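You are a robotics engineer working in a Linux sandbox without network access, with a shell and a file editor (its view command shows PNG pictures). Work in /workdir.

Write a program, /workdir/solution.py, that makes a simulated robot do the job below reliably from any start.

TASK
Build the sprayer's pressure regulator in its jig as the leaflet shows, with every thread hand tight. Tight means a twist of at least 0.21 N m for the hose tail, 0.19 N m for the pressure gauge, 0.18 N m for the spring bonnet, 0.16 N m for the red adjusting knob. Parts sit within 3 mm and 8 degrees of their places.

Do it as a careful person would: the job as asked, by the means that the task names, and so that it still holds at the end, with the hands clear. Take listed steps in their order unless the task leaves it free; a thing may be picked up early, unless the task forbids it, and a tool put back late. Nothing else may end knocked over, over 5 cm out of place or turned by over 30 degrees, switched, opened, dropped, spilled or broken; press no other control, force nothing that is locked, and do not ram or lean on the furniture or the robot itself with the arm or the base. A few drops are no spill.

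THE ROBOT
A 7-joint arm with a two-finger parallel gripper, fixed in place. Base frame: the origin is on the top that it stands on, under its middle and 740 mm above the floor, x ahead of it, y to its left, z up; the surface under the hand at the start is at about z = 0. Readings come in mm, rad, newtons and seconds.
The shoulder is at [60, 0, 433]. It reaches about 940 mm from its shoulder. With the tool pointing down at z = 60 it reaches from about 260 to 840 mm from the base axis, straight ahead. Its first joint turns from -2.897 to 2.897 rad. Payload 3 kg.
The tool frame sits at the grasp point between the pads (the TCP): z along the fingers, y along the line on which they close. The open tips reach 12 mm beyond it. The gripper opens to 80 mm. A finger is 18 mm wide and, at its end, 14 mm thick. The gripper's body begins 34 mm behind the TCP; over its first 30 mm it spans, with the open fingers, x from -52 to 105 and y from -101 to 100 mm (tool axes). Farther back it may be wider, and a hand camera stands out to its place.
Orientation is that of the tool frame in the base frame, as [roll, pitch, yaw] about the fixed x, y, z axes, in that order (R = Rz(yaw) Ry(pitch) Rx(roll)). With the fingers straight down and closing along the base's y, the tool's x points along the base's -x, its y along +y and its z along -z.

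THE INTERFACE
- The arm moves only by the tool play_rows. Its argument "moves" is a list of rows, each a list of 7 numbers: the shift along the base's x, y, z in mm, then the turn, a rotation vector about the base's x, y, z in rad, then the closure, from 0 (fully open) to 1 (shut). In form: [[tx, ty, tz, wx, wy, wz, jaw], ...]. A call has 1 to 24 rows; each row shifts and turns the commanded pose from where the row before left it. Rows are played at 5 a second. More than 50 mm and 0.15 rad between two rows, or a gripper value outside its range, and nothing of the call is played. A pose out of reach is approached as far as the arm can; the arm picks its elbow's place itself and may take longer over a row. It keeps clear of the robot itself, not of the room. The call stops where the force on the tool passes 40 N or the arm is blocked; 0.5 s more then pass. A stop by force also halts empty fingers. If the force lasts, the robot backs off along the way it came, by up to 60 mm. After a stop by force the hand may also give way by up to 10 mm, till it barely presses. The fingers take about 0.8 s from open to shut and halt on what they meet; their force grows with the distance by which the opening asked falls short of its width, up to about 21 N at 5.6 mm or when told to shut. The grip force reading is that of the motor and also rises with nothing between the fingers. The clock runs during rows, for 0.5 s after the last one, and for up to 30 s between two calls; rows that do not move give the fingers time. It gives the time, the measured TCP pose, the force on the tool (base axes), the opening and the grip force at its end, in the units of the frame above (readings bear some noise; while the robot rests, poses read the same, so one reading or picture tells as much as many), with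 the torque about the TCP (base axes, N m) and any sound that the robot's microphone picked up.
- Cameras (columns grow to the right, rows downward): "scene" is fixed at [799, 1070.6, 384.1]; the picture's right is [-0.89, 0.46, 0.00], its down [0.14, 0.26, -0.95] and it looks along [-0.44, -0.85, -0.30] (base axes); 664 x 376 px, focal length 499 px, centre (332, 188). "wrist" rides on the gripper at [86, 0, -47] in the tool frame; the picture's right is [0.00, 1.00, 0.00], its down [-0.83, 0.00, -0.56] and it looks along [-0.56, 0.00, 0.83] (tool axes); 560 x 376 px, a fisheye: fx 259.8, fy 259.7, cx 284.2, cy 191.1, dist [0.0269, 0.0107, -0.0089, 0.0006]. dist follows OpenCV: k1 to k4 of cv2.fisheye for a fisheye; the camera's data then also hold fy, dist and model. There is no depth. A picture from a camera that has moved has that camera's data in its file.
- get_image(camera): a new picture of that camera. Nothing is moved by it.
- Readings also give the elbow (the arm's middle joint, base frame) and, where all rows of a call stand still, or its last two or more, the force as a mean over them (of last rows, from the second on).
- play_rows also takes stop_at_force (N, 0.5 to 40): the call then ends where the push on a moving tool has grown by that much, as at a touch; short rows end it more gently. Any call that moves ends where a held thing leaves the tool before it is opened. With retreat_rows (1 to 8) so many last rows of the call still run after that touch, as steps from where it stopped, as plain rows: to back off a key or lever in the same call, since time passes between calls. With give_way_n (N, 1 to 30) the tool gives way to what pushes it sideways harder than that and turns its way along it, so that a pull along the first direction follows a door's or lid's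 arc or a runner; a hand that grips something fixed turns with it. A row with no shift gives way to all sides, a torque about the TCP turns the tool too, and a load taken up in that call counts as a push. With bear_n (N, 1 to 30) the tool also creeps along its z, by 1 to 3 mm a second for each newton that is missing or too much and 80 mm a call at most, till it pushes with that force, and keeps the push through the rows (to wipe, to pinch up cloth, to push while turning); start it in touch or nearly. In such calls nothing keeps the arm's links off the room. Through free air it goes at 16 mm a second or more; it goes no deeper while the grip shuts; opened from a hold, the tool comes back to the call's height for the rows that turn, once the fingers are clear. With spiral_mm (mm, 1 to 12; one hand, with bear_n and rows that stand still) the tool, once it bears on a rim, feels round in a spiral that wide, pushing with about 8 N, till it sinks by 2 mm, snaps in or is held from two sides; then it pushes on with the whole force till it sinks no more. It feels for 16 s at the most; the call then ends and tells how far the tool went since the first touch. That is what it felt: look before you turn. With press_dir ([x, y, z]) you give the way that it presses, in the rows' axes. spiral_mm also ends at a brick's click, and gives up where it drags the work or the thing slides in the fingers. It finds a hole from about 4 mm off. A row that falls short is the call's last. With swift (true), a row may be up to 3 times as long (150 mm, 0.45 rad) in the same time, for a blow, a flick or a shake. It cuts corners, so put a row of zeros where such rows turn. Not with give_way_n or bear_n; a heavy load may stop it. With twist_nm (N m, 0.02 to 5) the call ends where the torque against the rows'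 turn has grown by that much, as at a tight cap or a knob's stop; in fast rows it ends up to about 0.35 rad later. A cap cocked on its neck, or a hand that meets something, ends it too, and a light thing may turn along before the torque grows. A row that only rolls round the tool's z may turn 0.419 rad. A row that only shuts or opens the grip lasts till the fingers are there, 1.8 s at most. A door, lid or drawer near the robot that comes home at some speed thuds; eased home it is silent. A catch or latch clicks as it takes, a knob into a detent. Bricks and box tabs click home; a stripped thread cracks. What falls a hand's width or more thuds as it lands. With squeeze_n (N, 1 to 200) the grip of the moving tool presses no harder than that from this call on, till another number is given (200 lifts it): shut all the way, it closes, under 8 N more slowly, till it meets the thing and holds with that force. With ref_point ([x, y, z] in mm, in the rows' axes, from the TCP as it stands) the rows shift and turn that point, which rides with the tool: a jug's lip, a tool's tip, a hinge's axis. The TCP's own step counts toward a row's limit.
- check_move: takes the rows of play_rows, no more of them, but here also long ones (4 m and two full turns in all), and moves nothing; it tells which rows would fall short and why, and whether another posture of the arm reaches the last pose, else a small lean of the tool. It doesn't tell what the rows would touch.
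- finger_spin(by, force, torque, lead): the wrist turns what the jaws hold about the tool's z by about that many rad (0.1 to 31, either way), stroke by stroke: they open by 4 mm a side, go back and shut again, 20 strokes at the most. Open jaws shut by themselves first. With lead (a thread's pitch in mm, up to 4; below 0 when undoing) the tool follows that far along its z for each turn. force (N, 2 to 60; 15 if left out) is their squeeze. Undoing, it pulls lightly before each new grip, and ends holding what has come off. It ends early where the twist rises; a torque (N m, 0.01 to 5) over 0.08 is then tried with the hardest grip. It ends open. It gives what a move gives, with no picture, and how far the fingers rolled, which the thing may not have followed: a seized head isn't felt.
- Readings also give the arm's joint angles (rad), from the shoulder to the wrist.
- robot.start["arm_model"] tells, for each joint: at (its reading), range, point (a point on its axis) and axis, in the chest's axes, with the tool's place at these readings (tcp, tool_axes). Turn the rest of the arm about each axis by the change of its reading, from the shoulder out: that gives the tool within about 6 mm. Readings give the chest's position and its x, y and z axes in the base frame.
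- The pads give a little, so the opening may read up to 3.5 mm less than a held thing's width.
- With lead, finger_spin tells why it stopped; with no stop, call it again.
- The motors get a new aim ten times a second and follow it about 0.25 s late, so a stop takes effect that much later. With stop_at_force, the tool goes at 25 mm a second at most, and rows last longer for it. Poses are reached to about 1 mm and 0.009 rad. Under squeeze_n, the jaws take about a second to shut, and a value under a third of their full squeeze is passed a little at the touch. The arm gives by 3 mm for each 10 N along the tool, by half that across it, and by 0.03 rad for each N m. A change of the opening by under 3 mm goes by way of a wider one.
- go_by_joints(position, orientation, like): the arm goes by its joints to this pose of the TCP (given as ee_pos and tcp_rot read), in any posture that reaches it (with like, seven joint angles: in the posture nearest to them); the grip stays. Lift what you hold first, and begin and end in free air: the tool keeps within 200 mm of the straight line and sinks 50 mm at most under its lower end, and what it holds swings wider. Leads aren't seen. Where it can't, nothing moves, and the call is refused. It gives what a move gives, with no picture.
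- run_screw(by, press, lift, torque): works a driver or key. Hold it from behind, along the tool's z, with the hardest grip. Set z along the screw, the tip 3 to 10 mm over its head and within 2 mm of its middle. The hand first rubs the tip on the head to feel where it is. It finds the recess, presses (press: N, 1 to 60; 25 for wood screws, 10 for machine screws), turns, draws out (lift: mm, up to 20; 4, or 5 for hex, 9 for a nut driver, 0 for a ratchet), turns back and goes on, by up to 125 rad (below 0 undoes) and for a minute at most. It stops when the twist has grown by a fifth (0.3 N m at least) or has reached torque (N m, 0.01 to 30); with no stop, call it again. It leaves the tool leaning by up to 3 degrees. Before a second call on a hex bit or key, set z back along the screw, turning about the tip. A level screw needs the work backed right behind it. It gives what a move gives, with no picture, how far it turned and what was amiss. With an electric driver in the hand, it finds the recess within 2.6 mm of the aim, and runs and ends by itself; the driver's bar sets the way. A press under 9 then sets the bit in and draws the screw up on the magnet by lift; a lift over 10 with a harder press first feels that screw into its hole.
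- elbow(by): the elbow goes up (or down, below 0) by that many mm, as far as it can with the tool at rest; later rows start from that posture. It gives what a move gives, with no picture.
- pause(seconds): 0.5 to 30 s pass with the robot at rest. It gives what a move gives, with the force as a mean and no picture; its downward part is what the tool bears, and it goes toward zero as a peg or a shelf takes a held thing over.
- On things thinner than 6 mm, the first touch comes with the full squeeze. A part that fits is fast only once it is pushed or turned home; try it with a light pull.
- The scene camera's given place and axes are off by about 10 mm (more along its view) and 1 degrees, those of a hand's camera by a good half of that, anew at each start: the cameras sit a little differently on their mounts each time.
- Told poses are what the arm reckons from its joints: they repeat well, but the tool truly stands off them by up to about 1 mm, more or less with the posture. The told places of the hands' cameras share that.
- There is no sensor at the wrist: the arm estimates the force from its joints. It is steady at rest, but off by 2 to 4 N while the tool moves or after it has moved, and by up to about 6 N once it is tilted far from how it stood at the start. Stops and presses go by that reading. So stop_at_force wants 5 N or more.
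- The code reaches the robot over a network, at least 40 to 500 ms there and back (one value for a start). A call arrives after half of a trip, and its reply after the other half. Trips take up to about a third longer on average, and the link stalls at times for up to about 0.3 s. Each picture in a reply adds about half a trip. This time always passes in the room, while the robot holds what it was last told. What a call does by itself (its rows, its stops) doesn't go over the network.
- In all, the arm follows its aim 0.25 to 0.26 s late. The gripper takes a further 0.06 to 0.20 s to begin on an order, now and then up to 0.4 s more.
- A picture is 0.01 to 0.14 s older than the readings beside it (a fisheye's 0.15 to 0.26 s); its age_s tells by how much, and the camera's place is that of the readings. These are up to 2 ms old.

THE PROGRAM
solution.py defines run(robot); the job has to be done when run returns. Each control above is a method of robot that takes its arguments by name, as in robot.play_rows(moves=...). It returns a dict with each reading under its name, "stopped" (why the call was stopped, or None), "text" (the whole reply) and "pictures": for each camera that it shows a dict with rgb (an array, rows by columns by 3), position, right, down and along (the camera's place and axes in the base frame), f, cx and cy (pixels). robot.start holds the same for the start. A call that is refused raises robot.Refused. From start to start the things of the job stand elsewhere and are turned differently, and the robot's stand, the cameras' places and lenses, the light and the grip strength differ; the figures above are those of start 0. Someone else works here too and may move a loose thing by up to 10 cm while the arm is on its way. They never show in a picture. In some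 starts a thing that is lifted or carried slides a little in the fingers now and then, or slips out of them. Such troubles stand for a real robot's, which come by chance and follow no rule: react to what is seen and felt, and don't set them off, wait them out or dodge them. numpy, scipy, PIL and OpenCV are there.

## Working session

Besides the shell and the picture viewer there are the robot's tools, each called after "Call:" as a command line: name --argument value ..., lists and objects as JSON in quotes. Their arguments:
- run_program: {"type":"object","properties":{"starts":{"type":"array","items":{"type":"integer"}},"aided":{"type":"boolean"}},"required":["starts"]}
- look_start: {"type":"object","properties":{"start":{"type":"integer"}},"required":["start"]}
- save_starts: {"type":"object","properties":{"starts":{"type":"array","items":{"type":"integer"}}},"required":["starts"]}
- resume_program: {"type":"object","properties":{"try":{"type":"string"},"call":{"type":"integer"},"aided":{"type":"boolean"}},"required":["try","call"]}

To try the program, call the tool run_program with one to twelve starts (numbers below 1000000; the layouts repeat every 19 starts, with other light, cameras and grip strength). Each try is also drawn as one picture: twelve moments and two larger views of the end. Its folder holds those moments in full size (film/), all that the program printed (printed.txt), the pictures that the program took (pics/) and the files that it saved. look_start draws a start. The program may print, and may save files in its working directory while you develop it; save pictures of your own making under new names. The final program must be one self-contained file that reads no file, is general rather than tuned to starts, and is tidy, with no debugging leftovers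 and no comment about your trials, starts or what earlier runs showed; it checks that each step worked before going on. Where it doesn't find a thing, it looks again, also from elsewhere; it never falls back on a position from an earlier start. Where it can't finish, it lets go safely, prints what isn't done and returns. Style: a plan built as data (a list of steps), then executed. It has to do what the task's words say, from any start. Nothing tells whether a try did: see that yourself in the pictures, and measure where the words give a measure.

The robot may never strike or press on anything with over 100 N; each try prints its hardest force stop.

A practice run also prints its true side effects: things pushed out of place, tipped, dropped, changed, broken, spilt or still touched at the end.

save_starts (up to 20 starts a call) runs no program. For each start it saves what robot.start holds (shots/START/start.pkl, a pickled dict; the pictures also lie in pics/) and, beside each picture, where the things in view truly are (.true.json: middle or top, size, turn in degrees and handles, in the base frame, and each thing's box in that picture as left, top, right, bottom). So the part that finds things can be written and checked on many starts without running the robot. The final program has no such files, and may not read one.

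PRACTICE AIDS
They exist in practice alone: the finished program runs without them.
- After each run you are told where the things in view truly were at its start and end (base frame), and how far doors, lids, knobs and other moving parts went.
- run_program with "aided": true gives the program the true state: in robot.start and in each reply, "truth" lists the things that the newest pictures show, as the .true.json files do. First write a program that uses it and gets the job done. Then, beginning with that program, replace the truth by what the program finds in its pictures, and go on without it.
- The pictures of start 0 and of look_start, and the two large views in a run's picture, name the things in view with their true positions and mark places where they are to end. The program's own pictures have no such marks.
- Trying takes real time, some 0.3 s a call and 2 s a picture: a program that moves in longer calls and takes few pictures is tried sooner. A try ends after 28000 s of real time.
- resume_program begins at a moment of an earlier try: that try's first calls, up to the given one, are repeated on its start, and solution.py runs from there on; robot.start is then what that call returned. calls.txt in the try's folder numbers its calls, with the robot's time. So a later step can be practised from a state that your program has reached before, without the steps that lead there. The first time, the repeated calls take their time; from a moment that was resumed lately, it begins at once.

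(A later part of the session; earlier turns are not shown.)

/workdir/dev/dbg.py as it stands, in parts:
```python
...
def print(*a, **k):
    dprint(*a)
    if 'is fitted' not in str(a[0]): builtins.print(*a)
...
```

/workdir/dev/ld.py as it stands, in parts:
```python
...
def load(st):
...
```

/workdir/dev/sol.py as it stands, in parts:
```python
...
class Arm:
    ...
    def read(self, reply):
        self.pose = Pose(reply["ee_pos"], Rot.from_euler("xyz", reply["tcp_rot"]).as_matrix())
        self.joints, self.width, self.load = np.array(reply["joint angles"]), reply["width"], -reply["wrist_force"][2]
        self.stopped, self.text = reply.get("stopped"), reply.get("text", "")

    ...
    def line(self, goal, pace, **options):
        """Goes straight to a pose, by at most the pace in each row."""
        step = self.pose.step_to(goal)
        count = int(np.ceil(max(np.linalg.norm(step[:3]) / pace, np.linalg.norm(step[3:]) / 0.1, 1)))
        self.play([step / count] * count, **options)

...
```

View /tmp/a.png

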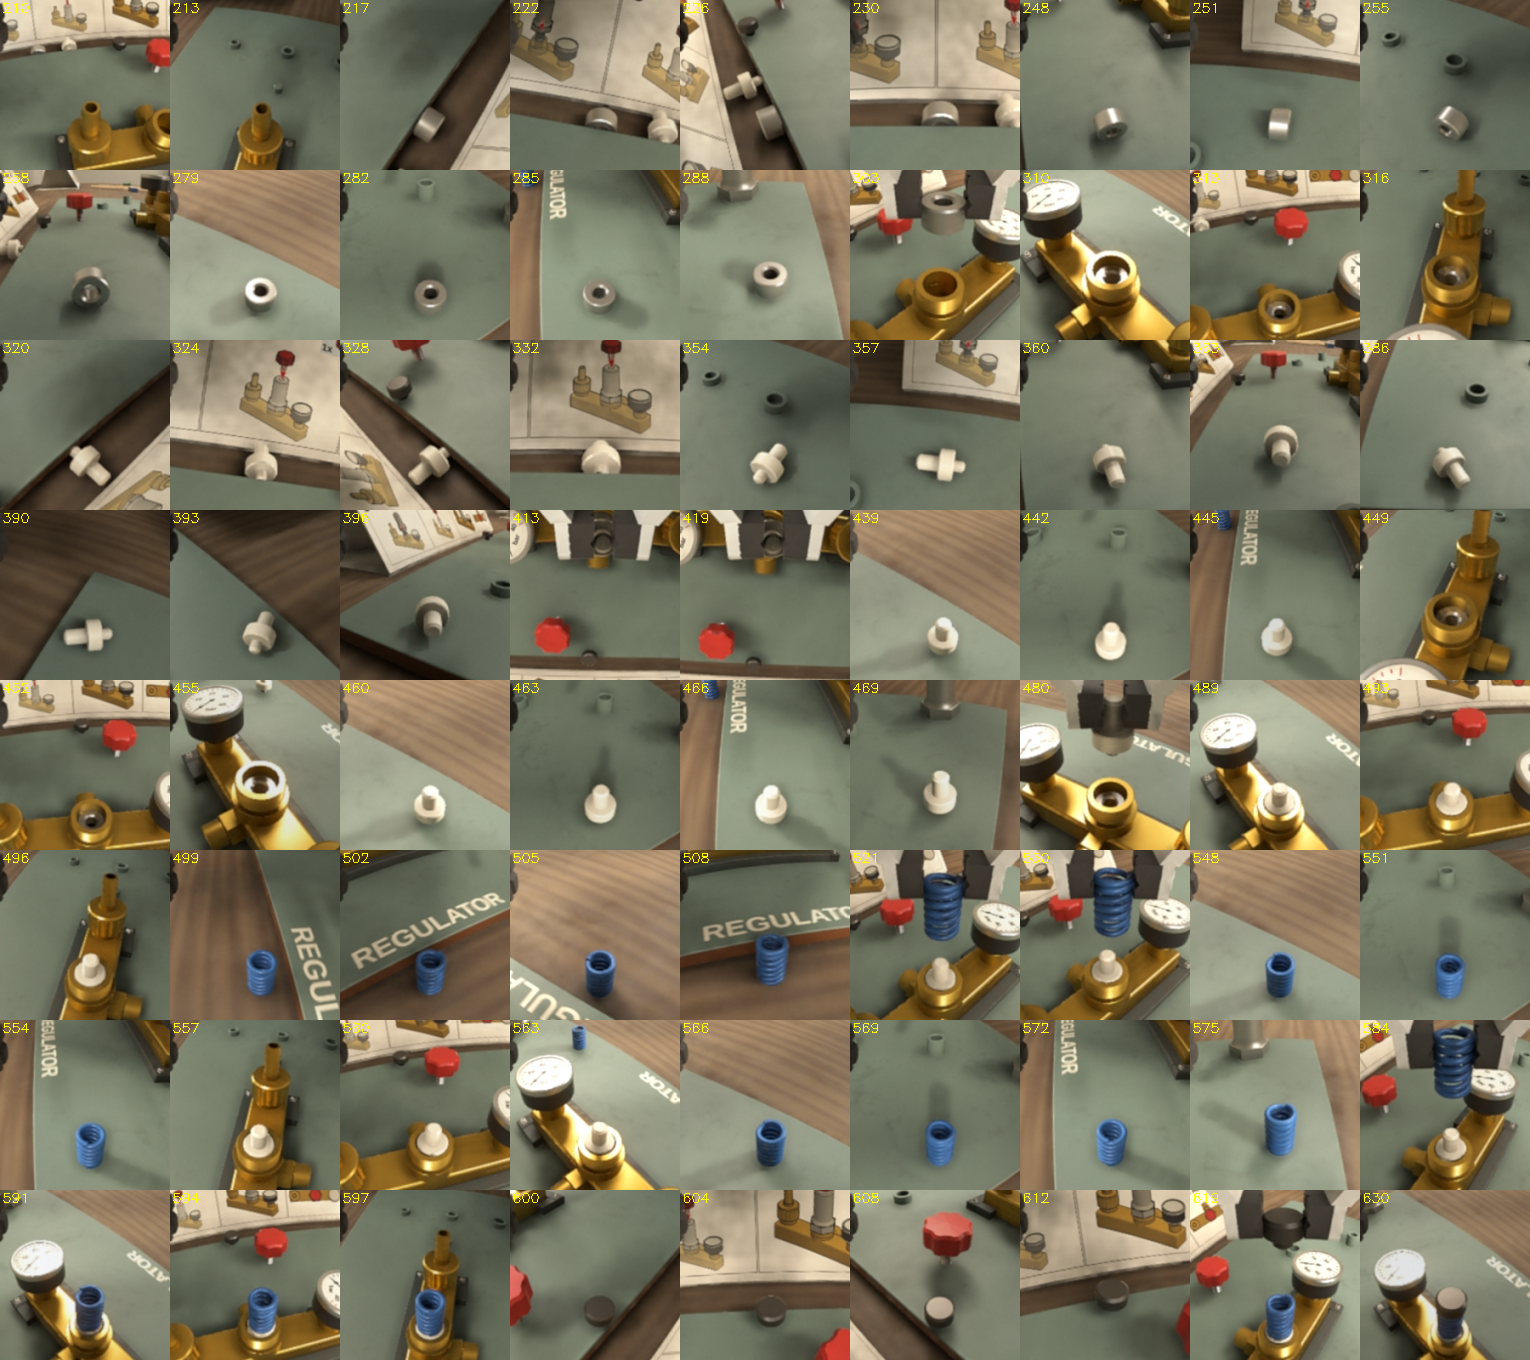

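Call:
run_program --starts '[342,343,344,345,346,347,348,349]'

```text
start 342: the program ran to its end; ended at 1474 s after 549 calls; force stops 0; side effects: none; picture: runs/032_start342/film.png
truly, at the start (base frame, mm): steel seat ring middle [461.0, 445.0, 20.0], turned -22.0 degrees; white valve poppet middle [379.0, 423.0, 15.0], turned -39.0 degrees; blue valve spring middle [618.0, 390.0, 29.0], turned 143.0 degrees; spring button middle [578.0, 274.0, 22.0], turned 167.0 degrees; green outlet strainer middle [632.0, 562.0, 26.0], turned 161.0 degrees; hose tail middle [502.0, 571.0, 24.0], turned 30.0 degrees; pressure gauge middle [384.0, 193.0, 34.0], turned -126.0 degrees; spring bonnet middle [377.0, 105.0, 47.0], turned 101.0 degrees; red adjusting knob middle [495.0, 168.0, 33.0], turned -32.0 degrees; regulator leaflet middle [683.0, 122.0, 133.0], turned -136.0 degrees; regulator body middle [482.0, 296.0, 39.0], turned -135.0 degrees; regulator board middle [481.0, 297.0, 16.0], turned -135.0 degrees
truly, at the end (base frame, mm): hose tail middle [517.0, 348.0, 72.0], turned -39.0 degrees; pressure gauge middle [430.0, 260.0, 63.0], turned -119.0 degrees; spring bonnet middle [474.0, 304.0, 85.0], turned 137.0 degrees; red adjusting knob middle [474.0, 304.0, 124.0], turned 4.0 degrees; regulator body middle [482.0, 296.0, 39.0], turned -135.0 degrees; regulator board middle [481.0, 297.0, 16.0], turned -135.0 degrees; regulator leaflet middle [683.0, 122.0, 133.0], turned -136.0 degrees
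The pressure gauge is fitted.
The green outlet strainer is fitted.
The hose tail is fitted.
The steel seat ring is fitted.
Trying again, as the white valve poppet slipped out of the fingers.
The white valve poppet is fitted.
The blue valve spring is fitted.
The spring button is fitted.
The spring bonnet is fitted.
The red adjusting knob is fitted.

start 343: the program ran to its end; ended at 1382 s after 527 calls; force stops 0; side effects: none; picture: runs/032_start343/film.png
truly, at the start (base frame, mm): steel seat ring middle [30.0, 404.0, 20.0], turned -116.0 degrees; white valve poppet middle [295.0, 233.0, 15.0], turned -113.0 degrees; blue valve spring middle [203.0, 579.0, 29.0], turned -32.0 degrees; spring button middle [213.0, 516.0, 22.0], turned -151.0 degrees; green outlet strainer middle [325.0, 382.0, 26.0], turned -114.0 degrees; hose tail middle [214.0, 109.0, 13.0], turned -122.0 degrees; pressure gauge middle [171.0, 324.0, 34.0], turned -151.0 degrees; spring bonnet middle [259.0, 625.0, 47.0], turned -68.0 degrees; red adjusting knob middle [430.0, 651.0, 33.0], turned -165.0 degrees; regulator leaflet middle [60.0, 632.0, 133.0], turned 43.0 degrees; regulator body middle [261.0, 446.0, 39.0], turned 45.0 degrees; regulator board middle [262.0, 446.0, 16.0], turned 45.0 degrees
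truly, at the end (base frame, mm): hose tail middle [225.0, 394.0, 72.0], turned 59.0 degrees; pressure gauge middle [312.0, 482.0, 63.0], turned 109.0 degrees; spring bonnet middle [268.0, 438.0, 85.0], turned -98.0 degrees; red adjusting knob middle [268.0, 438.0, 124.0], turned -118.0 degrees; regulator body middle [260.0, 446.0, 39.0], turned 45.0 degrees; regulator board middle [262.0, 446.0, 16.0], turned 45.0 degrees; regulator leaflet middle [60.0, 632.0, 133.0], turned 43.0 degrees
The pressure gauge is fitted.
The green outlet strainer is fitted.
The hose tail is fitted.
The steel seat ring is fitted.
The white valve poppet is fitted.
The blue valve spring is fitted.
The spring button is fitted.
The spring bonnet is fitted.
The red adjusting knob is fitted.

start 344: the program ran to its end; ended at 1393 s after 554 calls; force stops 0; side effects: none; picture: runs/032_start344/film.png
truly, at the start (base frame, mm): steel seat ring middle [247.0, 498.0, 20.0], turned -70.0 degrees; white valve poppet middle [274.0, 439.0, 15.0], turned 176.0 degrees; blue valve spring middle [277.0, 583.0, 29.0], turned 87.0 degrees; spring button middle [124.0, 314.0, 22.0], turned -102.0 degrees; green outlet strainer middle [202.0, 393.0, 26.0], turned -144.0 degrees; hose tail middle [153.0, 647.0, 38.0], turned -7.0 degrees; pressure gauge middle [283.0, 730.0, 34.0], turned -50.0 degrees; spring bonnet middle [346.0, 683.0, 47.0], turned 169.0 degrees; red adjusting knob middle [253.0, 800.0, 33.0], turned -107.0 degrees; regulator body middle [155.0, 552.0, 39.0], turned 45.0 degrees; regulator board middle [156.0, 552.0, 16.0], turned 45.0 degrees; regulator leaflet middle [-101.0, 679.0, 133.0], turned 46.0 degrees
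truly, at the end (base frame, mm): hose tail middle [119.0, 500.0, 72.0], turned 136.0 degrees; pressure gauge middle [207.0, 588.0, 63.0], turned 21.0 degrees; spring bonnet middle [163.0, 544.0, 85.0], turned -107.0 degrees; red adjusting knob middle [163.0, 544.0, 124.0], turned 3.0 degrees; regulator body middle [155.0, 552.0, 39.0], turned 45.0 degrees; regulator board middle [156.0, 552.0, 16.0], turned 45.0 degrees; regulator leaflet middle [-101.0, 679.0, 133.0], turned 46.0 degrees
The pressure gauge is fitted.
The green outlet strainer is fitted.
The hose tail is fitted.
The steel seat ring is fitted.
The white valve poppet is fitted.
The blue valve spring is fitted.
The spring button is fitted.
Trying again, as the spring bonnet slipped out of the fingers.
The spring bonnet is fitted.
Trying again, as the red adjusting knob slipped out of the fingers.
The red adjusting knob is fitted.

start 345: the program ran to its end; ended at 1650 s after 585 calls; force stops 0; side effects: none; picture: runs/032_start345/film.png
truly, at the start (base frame, mm): steel seat ring middle [368.0, 44.0, 20.0], turned 174.0 degrees; white valve poppet middle [626.0, 103.0, 29.0], turned 75.0 degrees; blue valve spring middle [725.0, 203.0, 29.0], turned 7.0 degrees; spring button middle [561.0, 116.0, 22.0], turned 55.0 degrees; green outlet strainer middle [370.0, 197.0, 26.0], turned 146.0 degrees; hose tail middle [612.0, 407.0, 38.0], turned 174.0 degrees; pressure gauge middle [361.0, 271.0, 20.0], turned 164.0 degrees; spring bonnet middle [427.0, 223.0, 47.0], turned -103.0 degrees; red adjusting knob middle [481.0, 41.0, 33.0], turned 124.0 degrees; regulator leaflet middle [652.0, -69.0, 133.0], turned -134.0 degrees; regulator body middle [482.0, 155.0,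 39.0], turned -135.0 degrees; regulator board middle [481.0, 156.0, 16.0], turned -135.0 degrees
truly, at the end (base frame, mm): hose tail middle [518.0, 206.0, 72.0], turned 180.0 degrees; pressure gauge middle [429.0, 119.0, 63.0], turned -178.0 degrees; spring bonnet middle [474.0, 162.0, 85.0], turned -70.0 degrees; red adjusting knob middle [474.0, 162.0, 124.0], turned -86.0 degrees; regulator body middle [481.0, 154.0, 39.0], turned -135.0 degrees; regulator board middle [481.0, 156.0, 16.0], turned -135.0 degrees; regulator leaflet middle [652.0, -69.0, 133.0], turned -134.0 degrees
The pressure gauge is fitted.
The green outlet strainer is fitted.
Trying again, as the hose tail slipped out of the fingers.
The hose tail is fitted.
The steel seat ring is fitted.
The white valve poppet is fitted.
The blue valve spring is fitted.
The spring button is fitted.
The spring bonnet is fitted.
The red adjusting knob is fitted.

start 346: the program ran to its end; ended at 1320 s after 463 calls; force stops 0; side effects: none; picture: runs/032_start346/film.png
truly, at the start (base frame, mm): steel seat ring middle [165.0, 679.0, 20.0], turned -103.0 degrees; white valve poppet middle [374.0, 681.0, 29.0], turned 148.0 degrees; blue valve spring middle [416.0, 597.0, 29.0], turned 57.0 degrees; spring button middle [164.0, 631.0, 22.0], turned 61.0 degrees; green outlet strainer middle [418.0, 450.0, 26.0], turned -18.0 degrees; hose tail middle [212.0, 547.0, 38.0], turned 9.0 degrees; pressure gauge middle [278.0, 211.0, 34.0], turned -126.0 degrees; spring bonnet middle [345.0, 321.0, 47.0], turned 156.0 degrees; red adjusting knob middle [416.0, 536.0, 33.0], turned -8.0 degrees; regulator body middle [281.0, 500.0, 39.0], turned -90.0 degrees; regulator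 board middle [280.0, 500.0, 16.0], turned -90.0 degrees
truly, at the end (base frame, mm): hose tail middle [270.0, 562.0, 72.0], turned -75.0 degrees; pressure gauge middle [270.0, 438.0, 63.0], turned 25.0 degrees; spring bonnet middle [270.0, 500.0, 85.0], turned -143.0 degrees; red adjusting knob middle [270.0, 500.0, 124.0], turned 56.0 degrees; regulator body middle [281.0, 500.0, 39.0], turned -90.0 degrees; regulator board middle [280.0, 500.0, 16.0], turned -90.0 degrees; regulator leaflet middle [560.0, 500.0, 133.0], turned -90.0 degrees
The pressure gauge is fitted.
The green outlet strainer is fitted.
The hose tail is fitted.
The steel seat ring is fitted.
The white valve poppet is fitted.
The blue valve spring is fitted.
The spring button is fitted.
The spring bonnet is fitted.
The red adjusting knob is fitted.

start 347: the program ran to its end; ended at 1368 s after 454 calls; force stops 0; side effects: none; picture: runs/032_start347/film.png
truly, at the start (base frame, mm): steel seat ring middle [646.0, 152.0, 20.0], turned -4.0 degrees; white valve poppet middle [521.0, 100.0, 29.0], turned 44.0 degrees; blue valve spring middle [421.0, 19.0, 15.0], turned -117.0 degrees; spring button middle [499.0, 296.0, 22.0], turned -173.0 degrees; green outlet strainer middle [267.0, 203.0, 26.0], turned 9.0 degrees; hose tail middle [282.0, 307.0, 38.0], turned 143.0 degrees; pressure gauge middle [763.0, 81.0, 34.0], turned -36.0 degrees; spring bonnet middle [610.0, 313.0, 47.0], turned 156.0 degrees; red adjusting knob middle [535.0, 6.0, 19.0], turned -27.0 degrees; regulator body middle [500.0, 181.0, 39.0], turned 0.0 degrees; regulator board middle [500.0, 180.0, 16.0], turned 0.0 degrees; regulator leaflet middle [479.0, 457.0, 133.0], turned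 -2.0 degrees
truly, at the end (base frame, mm): hose tail middle [438.0, 169.0, 72.0], turned 87.0 degrees; pressure gauge middle [562.0, 169.0, 63.0], turned -16.0 degrees; spring bonnet middle [500.0, 169.0, 85.0], turned 146.0 degrees; red adjusting knob middle [500.0, 169.0, 124.0], turned -10.0 degrees; regulator body middle [500.0, 181.0, 39.0], turned 0.0 degrees; regulator board middle [500.0, 180.0, 16.0], turned 0.0 degrees; regulator leaflet middle [479.0, 457.0, 133.0], turned -2.0 degrees
The pressure gauge is fitted.
The green outlet strainer is fitted.
The hose tail is fitted.
The steel seat ring is fitted.
The white valve poppet is fitted.
The blue valve spring is fitted.
The spring button is fitted.
The spring bonnet is fitted.
The red adjusting knob is fitted.

start 348: the program ran to its end; ended at 1363 s after 490 calls; force stops 0; side effects: none; picture: runs/032_start348/film.png
truly, at the start (base frame, mm): steel seat ring middle [611.0, 228.0, 20.0], turned 144.0 degrees; white valve poppet middle [703.0, 375.0, 29.0], turned 166.0 degrees; blue valve spring middle [410.0, 301.0, 29.0], turned 30.0 degrees; spring button middle [567.0, 524.0, 22.0], turned -94.0 degrees; green outlet strainer middle [511.0, 561.0, 12.0], turned -25.0 degrees; hose tail middle [395.0, 221.0, 38.0], turned 157.0 degrees; pressure gauge middle [610.0, 391.0, 34.0], turned -59.0 degrees; spring bonnet middle [530.0, 154.0, 47.0], turned -11.0 degrees; red adjusting knob middle [358.0, 342.0, 33.0], turned -132.0 degrees; regulator body middle [482.0, 296.0, 39.0], turned -135.0 degrees; regulator board middle [481.0, 297.0, 16.0], turned -135.0 degrees; regulator leaflet middle [707.0, 124.0, 133.0], turned -136.0 degrees
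truly, at the end (base frame, mm): hose tail middle [517.0, 347.0, 72.0], turned 128.0 degrees; pressure gauge middle [430.0, 260.0, 63.0], turned 22.0 degrees; spring bonnet middle [474.0, 304.0, 85.0], turned 22.0 degrees; red adjusting knob middle [474.0, 304.0, 124.0], turned -101.0 degrees; regulator body middle [481.0, 296.0, 39.0], turned -135.0 degrees; regulator board middle [481.0, 297.0, 16.0], turned -135.0 degrees; regulator leaflet middle [707.0, 124.0, 133.0], turned -136.0 degrees
The pressure gauge is fitted.
The green outlet strainer is fitted.
The hose tail is fitted.
The steel seat ring is fitted.
The white valve poppet is fitted.
The blue valve spring is fitted.
The spring button is fitted.
The spring bonnet is fitted.
The red adjusting knob is fitted.

start 349: the program ran to its end; ended at 1420 s after 515 calls; force stops 0; side effects: none; picture: runs/032_start349/film.png
truly, at the start (base frame, mm): steel seat ring middle [121.0, 561.0, 20.0], turned -85.0 degrees; white valve poppet middle [216.0, 373.0, 29.0], turned -35.0 degrees; blue valve spring middle [269.0, 590.0, 29.0], turned 134.0 degrees; spring button middle [177.0, 589.0, 22.0], turned 52.0 degrees; green outlet strainer middle [136.0, 294.0, 26.0], turned -149.0 degrees; hose tail middle [74.0, 421.0, 38.0], turned 79.0 degrees; pressure gauge middle [441.0, 629.0, 34.0], turned -21.0 degrees; spring bonnet middle [198.0, 641.0, 47.0], turned -163.0 degrees; red adjusting knob middle [239.0, 477.0, 33.0], turned 138.0 degrees; regulator body middle [190.0, 517.0, 39.0], turned 45.0 degrees; regulator board middle [191.0, 516.0, 16.0], turned 45.0 degrees; regulator leaflet middle [-24.0, 702.0, 133.0], turned 45.0 degrees
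truly, at the end (base frame, mm): hose tail middle [155.0, 465.0, 72.0], turned -31.0 degrees; pressure gauge middle [242.0, 553.0, 63.0], turned 34.0 degrees; spring bonnet middle [199.0, 509.0, 85.0], turned -94.0 degrees; red adjusting knob middle [199.0, 509.0, 124.0], turned 161.0 degrees; regulator body middle [191.0, 517.0, 39.0], turned 45.0 degrees; regulator board middle [191.0, 516.0, 16.0], turned 45.0 degrees; regulator leaflet middle [-24.0, 702.0, 133.0], turned 45.0 degrees
The pressure gauge is fitted.
The green outlet strainer is fitted.
The hose tail is fitted.
The steel seat ring is fitted.
The white valve poppet is fitted.
The blue valve spring is fitted.
The spring button is fitted.
The spring bonnet is fitted.
The red adjusting knob is fitted.
```

Call:
run_program --starts '[350,351,352]'

```text
start 350: the program ran to its end; ended at 1452 s after 532 calls; force stops 0; side effects: none; picture: runs/033_start350/film.png
truly, at the start (base frame, mm): steel seat ring middle [554.0, 124.0, 20.0], turned -153.0 degrees; white valve poppet middle [186.0, 377.0, 29.0], turned -157.0 degrees; blue valve spring middle [481.0, 316.0, 29.0], turned -133.0 degrees; spring button middle [421.0, 56.0, 8.0], turned -112.0 degrees; green outlet strainer middle [469.0, 353.0, 26.0], turned -62.0 degrees; hose tail middle [238.0, 54.0, 24.0], turned -102.0 degrees; pressure gauge middle [316.0, 368.0, 34.0], turned 70.0 degrees; spring bonnet middle [406.0, 359.0, 47.0], turned 103.0 degrees; red adjusting knob middle [685.0, 144.0, 33.0], turned 138.0 degrees; regulator body middle [450.0, 231.0, 39.0], turned 0.0 degrees; regulator board middle [450.0, 230.0, 16.0], turned 0.0 degrees
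truly, at the end (base frame, mm): hose tail middle [388.0, 219.0, 72.0], turned -103.0 degrees; pressure gauge middle [512.0, 220.0, 63.0], turned -27.0 degrees; spring bonnet middle [450.0, 220.0, 85.0], turned 100.0 degrees; red adjusting knob middle [450.0, 220.0, 124.0], turned 178.0 degrees; regulator body middle [450.0, 231.0, 39.0], turned 0.0 degrees; regulator board middle [450.0, 230.0, 16.0], turned 0.0 degrees; regulator leaflet middle [463.0, 514.0, 133.0], turned 1.0 degrees
The pressure gauge is fitted.
The green outlet strainer is fitted.
The hose tail is fitted.
The steel seat ring is fitted.
The white valve poppet is fitted.
The blue valve spring is fitted.
The spring button is fitted.
The spring bonnet is fitted.
The red adjusting knob is fitted.

start 351: the program ran to its end; ended at 1337 s after 522 calls; force stops 0; side effects: none; picture: runs/033_start351/film.png
truly, at the start (base frame, mm): steel seat ring middle [526.0, -154.0, 20.0], turned -86.0 degrees; white valve poppet middle [431.0, -160.0, 29.0], turned -126.0 degrees; blue valve spring middle [308.0, -202.0, 29.0], turned -91.0 degrees; spring button middle [262.0, -279.0, 22.0], turned 100.0 degrees; green outlet strainer middle [226.0, -237.0, 26.0], turned 88.0 degrees; hose tail middle [359.0, -32.0, 38.0], turned -178.0 degrees; pressure gauge middle [311.0, -380.0, 20.0], turned -3.0 degrees; spring bonnet middle [437.0, -368.0, 47.0], turned -176.0 degrees; red adjusting knob middle [543.0, -337.0, 33.0], turned 171.0 degrees; regulator leaflet middle [572.0, 1.0, 133.0], turned -42.0 degrees; regulator body middle [411.0, -225.0, 39.0], turned -45.0 degrees; regulator board middle [410.0, -226.0, 16.0], turned -45.0 degrees
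truly, at the end (base frame, mm): hose tail middle [359.0, -190.0, 72.0], turned 156.0 degrees; pressure gauge middle [447.0, -277.0, 63.0], turned -18.0 degrees; spring bonnet middle [403.0, -233.0, 85.0], turned 155.0 degrees; red adjusting knob middle [403.0, -233.0, 124.0], turned 144.0 degrees; regulator body middle [411.0, -225.0, 39.0], turned -45.0 degrees; regulator board middle [410.0, -226.0, 16.0], turned -45.0 degrees; regulator leaflet middle [572.0, 1.0, 133.0], turned -42.0 degrees
The pressure gauge is fitted.
The green outlet strainer is fitted.
The hose tail is fitted.
The steel seat ring is fitted.
The white valve poppet is fitted.
The blue valve spring is fitted.
The spring button is fitted.
The spring bonnet is fitted.
The red adjusting knob is fitted.

start 352: the program ran to its end; ended at 1455 s after 507 calls; force stops 0; side effects: none; picture: runs/033_start352/film.png
truly, at the start (base frame, mm): steel seat ring middle [307.0, 171.0, 20.0], turned -103.0 degrees; white valve poppet middle [392.0, 134.0, 29.0], turned -171.0 degrees; blue valve spring middle [274.0, 388.0, 29.0], turned -91.0 degrees; spring button middle [283.0, 218.0, 22.0], turned -82.0 degrees; green outlet strainer middle [358.0, 399.0, 26.0], turned 140.0 degrees; hose tail middle [301.0, 454.0, 24.0], turned -180.0 degrees; pressure gauge middle [643.0, 182.0, 34.0], turned -166.0 degrees; spring bonnet middle [613.0, 410.0, 47.0], turned -10.0 degrees; red adjusting knob middle [513.0, 207.0, 33.0], turned -14.0 degrees; regulator body middle [400.0, 281.0, 39.0], turned 0.0 degrees; regulator leaflet middle [400.0, 560.0, 133.0], turned 0.0 degrees; regulator board middle [400.0, 280.0, 16.0], turned 0.0 degrees
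truly, at the end (base frame, mm): hose tail middle [338.0, 269.0, 72.0], turned -167.0 degrees; pressure gauge middle [462.0, 269.0, 63.0], turned -115.0 degrees; spring bonnet middle [400.0, 269.0, 85.0], turned -20.0 degrees; red adjusting knob middle [400.0, 269.0, 124.0], turned -51.0 degrees; regulator body middle [400.0, 281.0, 39.0], turned 0.0 degrees; regulator board middle [400.0, 280.0, 16.0], turned 0.0 degrees; regulator leaflet middle [400.0, 560.0, 133.0], turned 0.0 degrees
The pressure gauge is fitted.
The green outlet strainer is fitted.
The hose tail is fitted.
The steel seat ring is fitted.
The white valve poppet is fitted.
The blue valve spring is fitted.
The spring button is fitted.
The spring bonnet is fitted.
The red adjusting knob is fitted.
```

```bash
cd /workdir; md5sum solution.py dev/sol.py; cp solution.py dev/final.py; grep spin runs/032_start346/calls.txt | tr '\n' '|'
```

```text
be218d492e2e95424e8b76779fe150c3  solution.py
be218d492e2e95424e8b76779fe150c3  dev/sol.py
79 235.0 s finger_spin|80 272.7 s finger_spin|81 286.0 s finger_spin|170 514.4 s finger_spin|171 544.3 s finger_spin|387 974.6 s finger_spin|388 1010.8 s finger_spin|389 1024.7 s finger_spin|446 1189.0 s finger_spin|447 1254.1 s finger_spin|448 1280.1 s finger_spin|449 1293.3 s finger_spin|
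```

```bash
cd /workdir; cat > solution.py <<'E'
import numpy as np
def run(robot):
    name = 'bonnet' if robot.start['ee_pos'][2] > 90 else 'tail'
    def state():
        tz = np.mean([robot.play_rows(moves=[[0,0,0,0,0,0,1]])['wrist_torque'][2] for _ in range(5)])
        T = {t['name'].split()[-1]: t['yaw'] for t in robot.get_image(camera='wrist')['truth']}
        return '%.2f:%s/%s' % (tz, T.get(name), T.get('body'))
    j = 1 - robot.start['width'] / 80 - .1
    robot.play_rows(moves=[[0,0,0,0,0,0,j]]*3 + [[0,0,0,0,0,.1,j]]*(12 if name == 'bonnet' else 8) + [[0,0,0,0,0,-.03,j]]*5)
    print('free', np.mean([robot.play_rows(moves=[[0,0,0,0,0,0,j]])['wrist_torque'][2] for _ in range(5)]))
    robot.play_rows(moves=[[0,0,0,0,0,0,1]]*4, squeeze_n=200)
    out = [state()]
    for i in range(16):
        robot.play_rows(moves=[[0,0,0,0,0,-.025,1]]); out.append(state())
    print(name, ' '.join(out))
E
```

```text
(no output)
```

Call:
resume_program --try "032_start346" --call 389 --aided true

```text
start 346: the program ran to its end; ended at 1143 s after 125 calls; force stops 0; side effects: reg bonnet is still touched; picture: runs/034_start346/film.png
truly, at the start (base frame, mm): steel seat ring middle [165.0, 679.0, 20.0], turned -103.0 degrees; white valve poppet middle [374.0, 681.0, 29.0], turned 148.0 degrees; blue valve spring middle [416.0, 597.0, 29.0], turned 57.0 degrees; spring button middle [164.0, 631.0, 22.0], turned 61.0 degrees; green outlet strainer middle [418.0, 450.0, 26.0], turned -18.0 degrees; hose tail middle [212.0, 547.0, 38.0], turned 9.0 degrees; pressure gauge middle [278.0, 211.0, 34.0], turned -126.0 degrees; spring bonnet middle [345.0, 321.0, 47.0], turned 156.0 degrees; red adjusting knob middle [416.0, 536.0,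 33.0], turned -8.0 degrees; regulator body middle [281.0, 500.0, 39.0], turned -90.0 degrees; regulator board middle [280.0, 500.0, 16.0], turned -90.0 degrees
truly, at the end (base frame, mm): hose tail middle [270.0, 562.0, 72.0], turned -76.0 degrees; pressure gauge middle [269.0, 438.0, 63.0], turned 24.0 degrees; spring bonnet middle [270.0, 500.0, 85.0], turned -144.0 degrees; red adjusting knob middle [416.0, 536.0, 33.0], turned -8.0 degrees; regulator body middle [281.0, 500.0, 39.0], turned -90.0 degrees; regulator board middle [280.0, 500.0, 16.0], turned -90.0 degrees; regulator leaflet middle [560.0, 500.0, 133.0], turned -90.0 degrees
free 0.20800000000000002
bonnet 0.23:-143.0/-90.0 0.42:-144.0/-90.0 0.46:-144.0/-90.0 0.47:-144.0/-90.0 0.54:-144.0/-90.0 0.49:-144.0/-90.0 0.53:-144.0/-90.0 0.36:-144.0/-90.0 0.51:-144.0/-90.0 0.44:-144.0/-90.0 0.42:-144.0/-90.0 0.27:-144.0/-90.0 0.30:-144.0/-90.0 0.26:-144.0/-90.0 0.18:-144.0/-90.0 0.16:-144.0/-90.0 0.28:-144.0/-90.0
```

Call:
resume_program --try "032_start346" --call 171 --aided true

```text
start 346: the program ran to its end; ended at 662 s after 125 calls; force stops 0; side effects: reg tail is still touched; picture: runs/035_start346/film.png
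truly, at the start (base frame, mm): steel seat ring middle [165.0, 679.0, 20.0], turned -103.0 degrees; white valve poppet middle [374.0, 681.0, 29.0], turned 148.0 degrees; blue valve spring middle [416.0, 597.0, 29.0], turned 57.0 degrees; spring button middle [164.0, 631.0, 22.0], turned 61.0 degrees; green outlet strainer middle [418.0, 450.0, 26.0], turned -18.0 degrees; hose tail middle [212.0, 547.0, 38.0], turned 9.0 degrees; pressure gauge middle [278.0, 211.0, 34.0], turned -126.0 degrees; spring bonnet middle [345.0, 321.0, 47.0], turned 156.0 degrees; red adjusting knob middle [416.0, 536.0, 33.0], turned -8.0 degrees; regulator body middle [281.0, 500.0, 39.0], turned -90.0 degrees; regulator board middle [280.0, 500.0, 16.0], turned -90.0 degrees
truly, at the end (base frame, mm): steel seat ring middle [165.0, 679.0, 20.0], turned -103.0 degrees; white valve poppet middle [374.0, 681.0, 29.0], turned 148.0 degrees; blue valve spring middle [416.0, 597.0, 29.0], turned 57.0 degrees; spring button middle [164.0, 631.0, 22.0], turned 61.0 degrees; hose tail middle [270.0, 562.0, 72.0], turned -85.0 degrees; pressure gauge middle [269.0, 438.0, 63.0], turned 24.0 degrees; spring bonnet middle [311.0, 262.0, 47.0], turned 155.0 degrees; red adjusting knob middle [416.0, 536.0, 33.0], turned -8.0 degrees; regulator body middle [281.0, 500.0, 39.0], turned -90.0 degrees; regulator board middle [280.0, 500.0, 16.0], turned -90.0 degrees; regulator leaflet middle [560.0, 500.0, 133.0], turned -90.0 degrees
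free 0.01
tail 0.12:-76.0/-90.0 0.33:-77.0/-90.0 0.29:-78.0/-90.0 0.26:-79.0/-90.0 0.30:-80.0/-90.0 0.44:-80.0/-90.0 0.34:-81.0/-90.0 0.30:-82.0/-90.0 0.36:-82.0/-90.0 0.38:-83.0/-90.0 0.35:-84.0/-90.0 0.23:-84.0/-90.0 0.32:-84.0/-90.0 0.35:-85.0/-90.0 0.40:-85.0/-90.0 0.34:-85.0/-90.0 0.36:-85.0/-90.0
```

```bash
cd /workdir; cp dev/final.py solution.py; md5sum solution.py
```

```text
be218d492e2e95424e8b76779fe150c3  solution.py
```

```bash
cd /workdir; cat > solution.py <<'E'
import numpy as np, pickle
def run(robot):
    D = []
    def yaw():
        T = {t['name'].split()[-1]: t['yaw'] for t in robot.get_image(camera='wrist')['truth']}
        return T.get('tail')
    def row(w, j, n=1, **k): return robot.play_rows(moves=[[0,0,0,0,0,w,j]]*n, **k)
    j = 1 - robot.start['width'] / 80 - .1
    o = row(0, j, 3); print(yaw(), o["joints allow a turn about the tool's z of"])
    for cycle in range(3):
        o = row(0, 1, 4, squeeze_n=200); row(.05, 1, 22)
        for i in range(64):
            a = row(-.025, 1); b = row(0, 1); D.append((cycle, 1, i, yaw(), (a['wrist_torque'][2] + b['wrist_torque'][2]) / 2))
        row(0, j, 3); row(.1, j, 16)
        for i in range(64):
            a = row(-.025, j); D.append((cycle, 0, i, 0, a['wrist_torque'][2]))
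        row(.1, j, 5)
    print('grip', o['gripper_force']); pickle.dump(D, open('d.pkl', 'wb'))
E
```

```text
(no output)
```

Call:
resume_program --try "032_start346" --call 171 --aided true

```text
start 346: the program ran to its end; ended at 1239 s after 785 calls; force stops 0; side effects: none; picture: runs/036_start346/film.png
truly, at the start (base frame, mm): steel seat ring middle [165.0, 679.0, 20.0], turned -103.0 degrees; white valve poppet middle [374.0, 681.0, 29.0], turned 148.0 degrees; blue valve spring middle [416.0, 597.0, 29.0], turned 57.0 degrees; spring button middle [164.0, 631.0, 22.0], turned 61.0 degrees; green outlet strainer middle [418.0, 450.0, 26.0], turned -18.0 degrees; hose tail middle [212.0, 547.0, 38.0], turned 9.0 degrees; pressure gauge middle [278.0, 211.0, 34.0], turned -126.0 degrees; spring bonnet middle [345.0, 321.0, 47.0], turned 156.0 degrees; red adjusting knob middle [416.0, 536.0, 33.0], turned -8.0 degrees; regulator body middle [281.0, 500.0, 39.0], turned -90.0 degrees; regulator board middle [280.0, 500.0, 16.0], turned -90.0 degrees
truly, at the end (base frame, mm): steel seat ring middle [165.0, 679.0, 20.0], turned -103.0 degrees; white valve poppet middle [374.0, 681.0, 29.0], turned 148.0 degrees; blue valve spring middle [416.0, 597.0, 29.0], turned 57.0 degrees; spring button middle [164.0, 631.0, 22.0], turned 61.0 degrees; hose tail middle [270.0, 562.0, 72.0], turned -93.0 degrees; pressure gauge middle [269.0, 438.0, 63.0], turned 24.0 degrees; spring bonnet middle [311.0, 262.0, 47.0], turned 155.0 degrees; red adjusting knob middle [416.0, 536.0, 33.0], turned -8.0 degrees; regulator body middle [281.0, 500.0, 39.0], turned -90.0 degrees; regulator board middle [280.0, 500.0, 16.0], turned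 -90.0 degrees; regulator leaflet middle [560.0, 500.0, 133.0], turned -90.0 degrees
-76.0 [1.92, -5.061]
grip 41.1
```

```bash
cd /workdir; cp solution.py dev/curve.py; cp dev/final.py solution.py; python - <<'E'
import pickle,numpy as np,glob
D=np.array(pickle.load(open(sorted(glob.glob('runs/*/d.pkl'))[-1],'rb')),float)
F=D[D[:,1]==0]; z=F[:,4].mean(); print('free %.3f sd %.3f'%(z,F[:,4].std()),[round(F[(F[:,2]//16)==k,4].mean(),3) for k in range(4)])
G=D[D[:,1]==1]
for y in range(int(G[:,3].max()),int(G[:,3].min())-1,-4):
    s=G[(G[:,3]<=y)&(G[:,3]>y-4)]
    if len(s): print('%.1f n%d %.3f'%(s[:,3].mean(),len(s),s[:,4].mean()-z),end=' | ')
E
```

```text
free 0.129 sd 0.089 [np.float64(0.121), np.float64(0.109), np.float64(0.132), np.float64(0.154)]
-22.3 n3 -0.002 | -26.7 n3 0.074 | -30.7 n3 0.031 | -34.5 n2 -0.064 | -38.3 n3 0.063 | -42.7 n3 0.171 | -46.7 n3 -0.031 | -50.5 n2 0.011 | -54.0 n3 0.061 | -58.3 n3 -0.031 | -62.3 n3 -0.141 | -66.7 n3 0.091 | -70.7 n3 0.181 | -74.7 n3 0.318 | -78.8 n5 0.349 | -83.1 n7 0.454 | -86.1 n44 0.347 | -90.4 n87 0.305 | -93.0 n9 0.393 | 
```

```bash
cd /workdir; python - <<'E'
import pickle,numpy as np,glob,cv2
D=np.array(pickle.load(open(sorted(glob.glob('runs/*/d.pkl'))[-1],'rb')),float).reshape(3,2,64,5)
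F=D[:,0+1,:,4]; print(np.corrcoef(F).round(2)[0], 'resid sd',(F-F.mean(0)).std()*1.22, 'corr w held',np.corrcoef(F.mean(0)[:25],D[:,0,:25,4].mean(0))[0,1])
im=np.full((520,900,3),255,np.uint8)
for c,col in enumerate([(255,0,0),(0,150,0),(0,0,255)]):
    for k,(y0,v) in enumerate([(170,D[c,0,:,4]),(300,F[c])]):
        cv2.polylines(im,[np.c_[np.arange(64)*14,y0-v*250].astype(np.int32)],False,col); cv2.line(im,(0,y0),(900,y0),(0,0,0))
    cv2.polylines(im,[np.c_[np.arange(64)*14,320-D[c,0,:,3]*2].astype(np.int32)],False,col)
cv2.line(im,(0,472),(900,472),(0,0,0)); cv2.imwrite('/tmp/a.png',im)
E
```

```text
[ 1.   -0.2  -0.26] resid sd 0.09553150949061548 corr w held 0.25807325174846896
```

View /tmp/a.png

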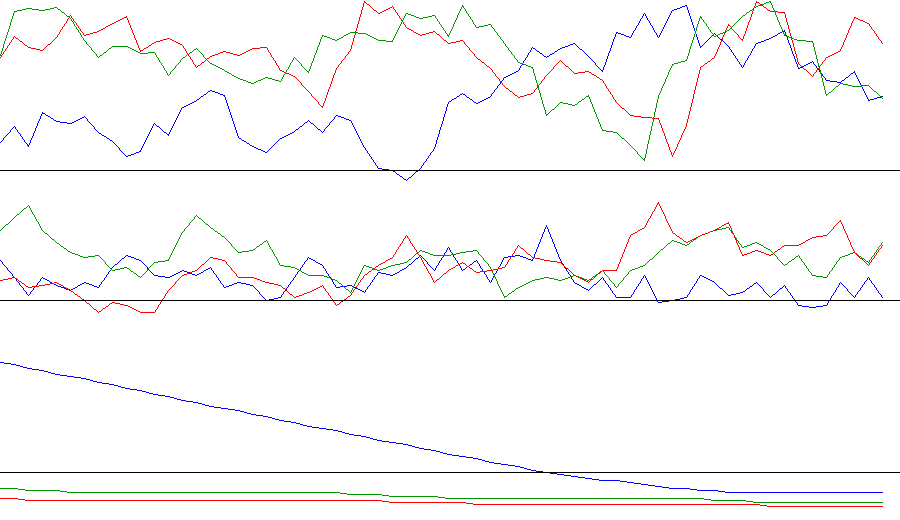

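```bash
cd /workdir; cat > solution.py <<'E'
import numpy as np
def run(robot):
    D = []; z = robot.start['ee_pos'][2]
    name = 'knob' if z > 120 else 'bonnet' if z > 90 else 'gauge' if robot.start['width'] > 45 else 'tail'
    def yaw():
        T = {t['name'].split()[-1]: t['yaw'] for t in robot.get_image(camera='wrist')['truth']}
        return T[name]
    def row(w, j, n=1, **k): return robot.play_rows(moves=[[0,0,0,0,0,w,j]]*n, **k)
    y0 = yaw(); o = row(0, 1, 4, squeeze_n=200); print(name, y0, 'grip', o['gripper_force'])
    for cycle in range(20):
        row(.05, 1, 15); y = 99
        for i in range(30):
            a = row(-.12 if y > 22 else -.045 if y > 2 else -.02, 1); y = (yaw() - y0 + 180) % 360 - 180; D.append((y, a['wrist_torque'][2]))
            if y <= 0: break
    j = 1 - robot.start['width'] / 80 - .1; row(0, j, 3); F = []
    for cycle in range(20):
        row(.1, j, 7); F += [row(-.05, j)['wrist_torque'][2] for i in range(14)][2:]
    D = np.array(D); print('free %.3f' % np.mean(F))
    for lo, hi in [(25, 60), (18, 25), (14, 18), (11, 14), (8, 11), (5, 8), (3, 5), (1, 3), (-1, 1), (-9, -1)]:
        s = D[(D[:, 0] >= lo) & (D[:, 0] < hi)]
        if len(s): print('%.1f n%d %.3f' % (s[:, 0].mean(), len(s), s[:, 1].mean() - np.mean(F)), end=' | ')
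E
cp solution.py dev/curve.py
```

```text
(no output)
```

Call:
resume_program --try "032_start346" --call 171 --aided true

```text
start 346: the program ran to its end; ended at 1777 s after 1513 calls; force stops 0; side effects: none; picture: runs/037_start346/film.png
truly, at the start (base frame, mm): steel seat ring middle [165.0, 679.0, 20.0], turned -103.0 degrees; white valve poppet middle [374.0, 681.0, 29.0], turned 148.0 degrees; blue valve spring middle [416.0, 597.0, 29.0], turned 57.0 degrees; spring button middle [164.0, 631.0, 22.0], turned 61.0 degrees; green outlet strainer middle [418.0, 450.0, 26.0], turned -18.0 degrees; hose tail middle [212.0, 547.0, 38.0], turned 9.0 degrees; pressure gauge middle [278.0, 211.0, 34.0], turned -126.0 degrees; spring bonnet middle [345.0, 321.0, 47.0], turned 156.0 degrees; red adjusting knob middle [416.0, 536.0, 33.0], turned -8.0 degrees; regulator body middle [281.0, 500.0, 39.0], turned -90.0 degrees; regulator board middle [280.0, 500.0, 16.0], turned -90.0 degrees
truly, at the end (base frame, mm): steel seat ring middle [165.0, 679.0, 20.0], turned -103.0 degrees; white valve poppet middle [374.0, 681.0, 29.0], turned 148.0 degrees; blue valve spring middle [416.0, 597.0, 29.0], turned 57.0 degrees; spring button middle [164.0, 631.0, 22.0], turned 61.0 degrees; hose tail middle [270.0, 561.0, 72.0], turned -23.0 degrees; pressure gauge middle [270.0, 437.0, 63.0], turned 25.0 degrees; spring bonnet middle [311.0, 261.0, 47.0], turned 155.0 degrees; red adjusting knob middle [416.0, 536.0, 33.0], turned -8.0 degrees; regulator body middle [281.0, 499.0, 39.0], turned -90.0 degrees; regulator board middle [280.0, 500.0, 16.0], turned -90.0 degrees; regulator leaflet middle [560.0, 500.0, 133.0], turned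 -90.0 degrees
gauge 24.0 grip 41.1
free 0.130
1.0 n594 0.009 | 0.0 n1 0.420 |
```

```bash
cd /workdir; cp dev/final.py solution.py; grep spin runs/030_start320/calls.txt | tr '\n' '|'; grep finger_spin runs/030_start320/dbg.txt | sed 's/\[.*\] w//' | cut -c1-150 | sed -n 4,9p
```

```text
150 347.7 s finger_spin|151 383.0 s finger_spin|152 394.8 s finger_spin|425 877.3 s finger_spin|426 913.0 s finger_spin|427 949.4 s finger_spin|758 1517.5 s finger_spin|759 1552.9 s finger_spin|760 1564.5 s finger_spin|918 1862.9 s finger_spin|919 1923.7 s finger_spin|920 1948.0 s finger_spin|921 1959.8 s finger_spin|   #425 finger_spin t=877  46.5 fingers rolled: 19.548 | strokes: 7
   #426 finger_spin t=913  47.6 fingers rolled: 2.251 | strokes: 4 | stopped: the twist at the wrist rose to the torque asked for
   #427 finger_spin t=949  46.0 fingers rolled: 2.793 | strokes: 5 | stopped: the twist at the wrist rose to the torque asked for
   #758 finger_spin t=1518  44.6 fingers rolled: 19.548 | strokes: 7
   #759 finger_spin t=1553  44.2 fingers rolled: 5.69 | strokes: 4 | stopped: the twist at the wrist rose to the torque asked for
   #760 finger_spin t=1564  44.4 fingers rolled: 0.035 | strokes: 2 | stopped: the twist at the wrist rose to the torque asked for
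```

```bash
cd /workdir; python - <<'E'
s=open('dev/curve.py').read()
a=s.index("    name = "); b=s.index("\n",a); s=s[:a]+"    name = 'tail'"+s[b:]
s=s.replace("    for cycle in range(20):\n        row(.05","""    if o['gripper_force'] < 28:
        j = 1 - robot.start['width'] / 80 - .1; H = []; F = []; Y = []
        up = row(0, j, 3)["joints allow a turn about the tool's z of"]; print(up)
        row(np.sign(min(2.2, -up[1] - .2)) * .1, j, int(min(2.2, -up[1] - .2) * 10))
        for cycle in range(10):
            row(0, 1, 4); H.append([row(-.05, 1)['wrist_torque'][2] for i in range(40)]); Y.append(yaw())
            row(0, j, 3); row(.1, j, 20); F += [row(-.1, j)['wrist_torque'][2] for i in range(20)]; row(.1, j, 20)
        print('free %.3f' % np.mean(F), 'yaw', Y, 'slip', (np.mean(H, 0) - np.mean(F)).round(2).tolist()); return
    for cycle in range(20):
        row(.05""")
open('dev/curve.py','w').write(s); open('solution.py','w').write(s)
E
```

```text
(no output)
```

Call:
resume_program --try "032_start346" --call 171 --aided true

```text
start 346: the program ran to its end; ended at 1288 s after 815 calls; force stops 0; side effects: none; picture: runs/038_start346/film.png
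truly, at the start (base frame, mm): steel seat ring middle [165.0, 679.0, 20.0], turned -103.0 degrees; white valve poppet middle [374.0, 681.0, 29.0], turned 148.0 degrees; blue valve spring middle [416.0, 597.0, 29.0], turned 57.0 degrees; spring button middle [164.0, 631.0, 22.0], turned 61.0 degrees; green outlet strainer middle [418.0, 450.0, 26.0], turned -18.0 degrees; hose tail middle [212.0, 547.0, 38.0], turned 9.0 degrees; pressure gauge middle [278.0, 211.0, 34.0], turned -126.0 degrees; spring bonnet middle [345.0, 321.0, 47.0], turned 156.0 degrees; red adjusting knob middle [416.0, 536.0, 33.0], turned -8.0 degrees; regulator body middle [281.0, 500.0, 39.0], turned -90.0 degrees; regulator board middle [280.0, 500.0, 16.0], turned -90.0 degrees
truly, at the end (base frame, mm): steel seat ring middle [165.0, 679.0, 20.0], turned -103.0 degrees; white valve poppet middle [374.0, 681.0, 29.0], turned 148.0 degrees; blue valve spring middle [416.0, 597.0, 29.0], turned 57.0 degrees; spring button middle [164.0, 631.0, 22.0], turned 61.0 degrees; hose tail middle [270.0, 562.0, 72.0], turned -76.0 degrees; pressure gauge middle [269.0, 438.0, 63.0], turned 24.0 degrees; spring bonnet middle [311.0, 262.0, 47.0], turned 155.0 degrees; red adjusting knob middle [416.0, 536.0, 33.0], turned -8.0 degrees; regulator body middle [281.0, 500.0, 39.0], turned -90.0 degrees; regulator board middle [280.0, 500.0, 16.0], turned -90.0 degrees; regulator leaflet middle [560.0, 500.0, 133.0], turned -90.0 degrees
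tail -76.0 grip 41.1
free 0.129
31.7 n39 -0.019 | 20.1 n39 -0.009 | 15.3 n33 0.021 | 11.7 n27 0.044 | 8.6 n20 0.097 | 6.2 n20 0.167 | 3.5 n20 0.213 | 1.3 n28 0.318 | -0.1 n20 0.379 |
```

Call:
resume_program --try "030_start320" --call 427 --aided true

```text
start 320: the program ran to its end; ended at 1554 s after 654 calls; force stops 0; side effects: none; picture: runs/039_start320/film.png
truly, at the start (base frame, mm): steel seat ring middle [759.0, 374.0, 20.0], turned 146.0 degrees; white valve poppet middle [368.0, 305.0, 29.0], turned -92.0 degrees; blue valve spring middle [552.0, 161.0, 29.0], turned -28.0 degrees; spring button middle [730.0, 413.0, 22.0], turned -142.0 degrees; green outlet strainer middle [612.0, 409.0, 26.0], turned -131.0 degrees; hose tail middle [665.0, 481.0, 38.0], turned 55.0 degrees; pressure gauge middle [184.0, 336.0, 20.0], turned 71.0 degrees; spring bonnet middle [414.0, 373.0, 47.0], turned 101.0 degrees; red adjusting knob middle [464.0, 447.0, 33.0], turned 100.0 degrees; regulator body middle [482.0, 296.0, 39.0], turned -135.0 degrees; regulator board middle [481.0, 297.0, 16.0], turned -135.0 degrees
truly, at the end (base frame, mm): steel seat ring middle [759.0, 374.0, 20.0], turned 146.0 degrees; white valve poppet middle [368.0, 304.0, 29.0], turned -92.0 degrees; blue valve spring middle [551.0, 161.0, 29.0], turned -28.0 degrees; spring button middle [730.0, 412.0, 22.0], turned -142.0 degrees; hose tail middle [518.0, 347.0, 72.0], turned 96.0 degrees; pressure gauge middle [429.0, 260.0, 63.0], turned -136.0 degrees; spring bonnet middle [414.0, 373.0, 47.0], turned 101.0 degrees; red adjusting knob middle [464.0, 447.0, 33.0], turned 100.0 degrees; regulator body middle [481.0, 295.0, 39.0], turned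 -135.0 degrees; regulator board middle [481.0, 297.0, 16.0], turned -135.0 degrees; regulator leaflet middle [695.0, 115.0, 133.0], turned -134.0 degrees
tail 102.0 grip 20.9
[3.142, -4.014]
free -0.011 yaw [100.0, 99.0, 98.0, 98.0, 97.0, 97.0, 97.0, 96.0, 96.0, 96.0] slip [0.12, 0.08, 0.03, 0.06, 0.12, 0.26, 0.31, 0.22, 0.19, 0.21, 0.2, 0.18, 0.14, 0.11, 0.09, 0.04, 0.15, 0.22, 0.26, 0.22, 0.18, 0.15, 0.16, 0.11, 0.1, 0.06, 0.07, 0.09, 0.14, 0.21, 0.23, 0.17, 0.18, 0.2, 0.22, 0.18, 0.11, 0.12, 0.11, 0.14]
```

```bash
cd /workdir; cp dev/final.py solution.py; md5sum solution.py
```

```text
be218d492e2e95424e8b76779fe150c3  solution.py
```

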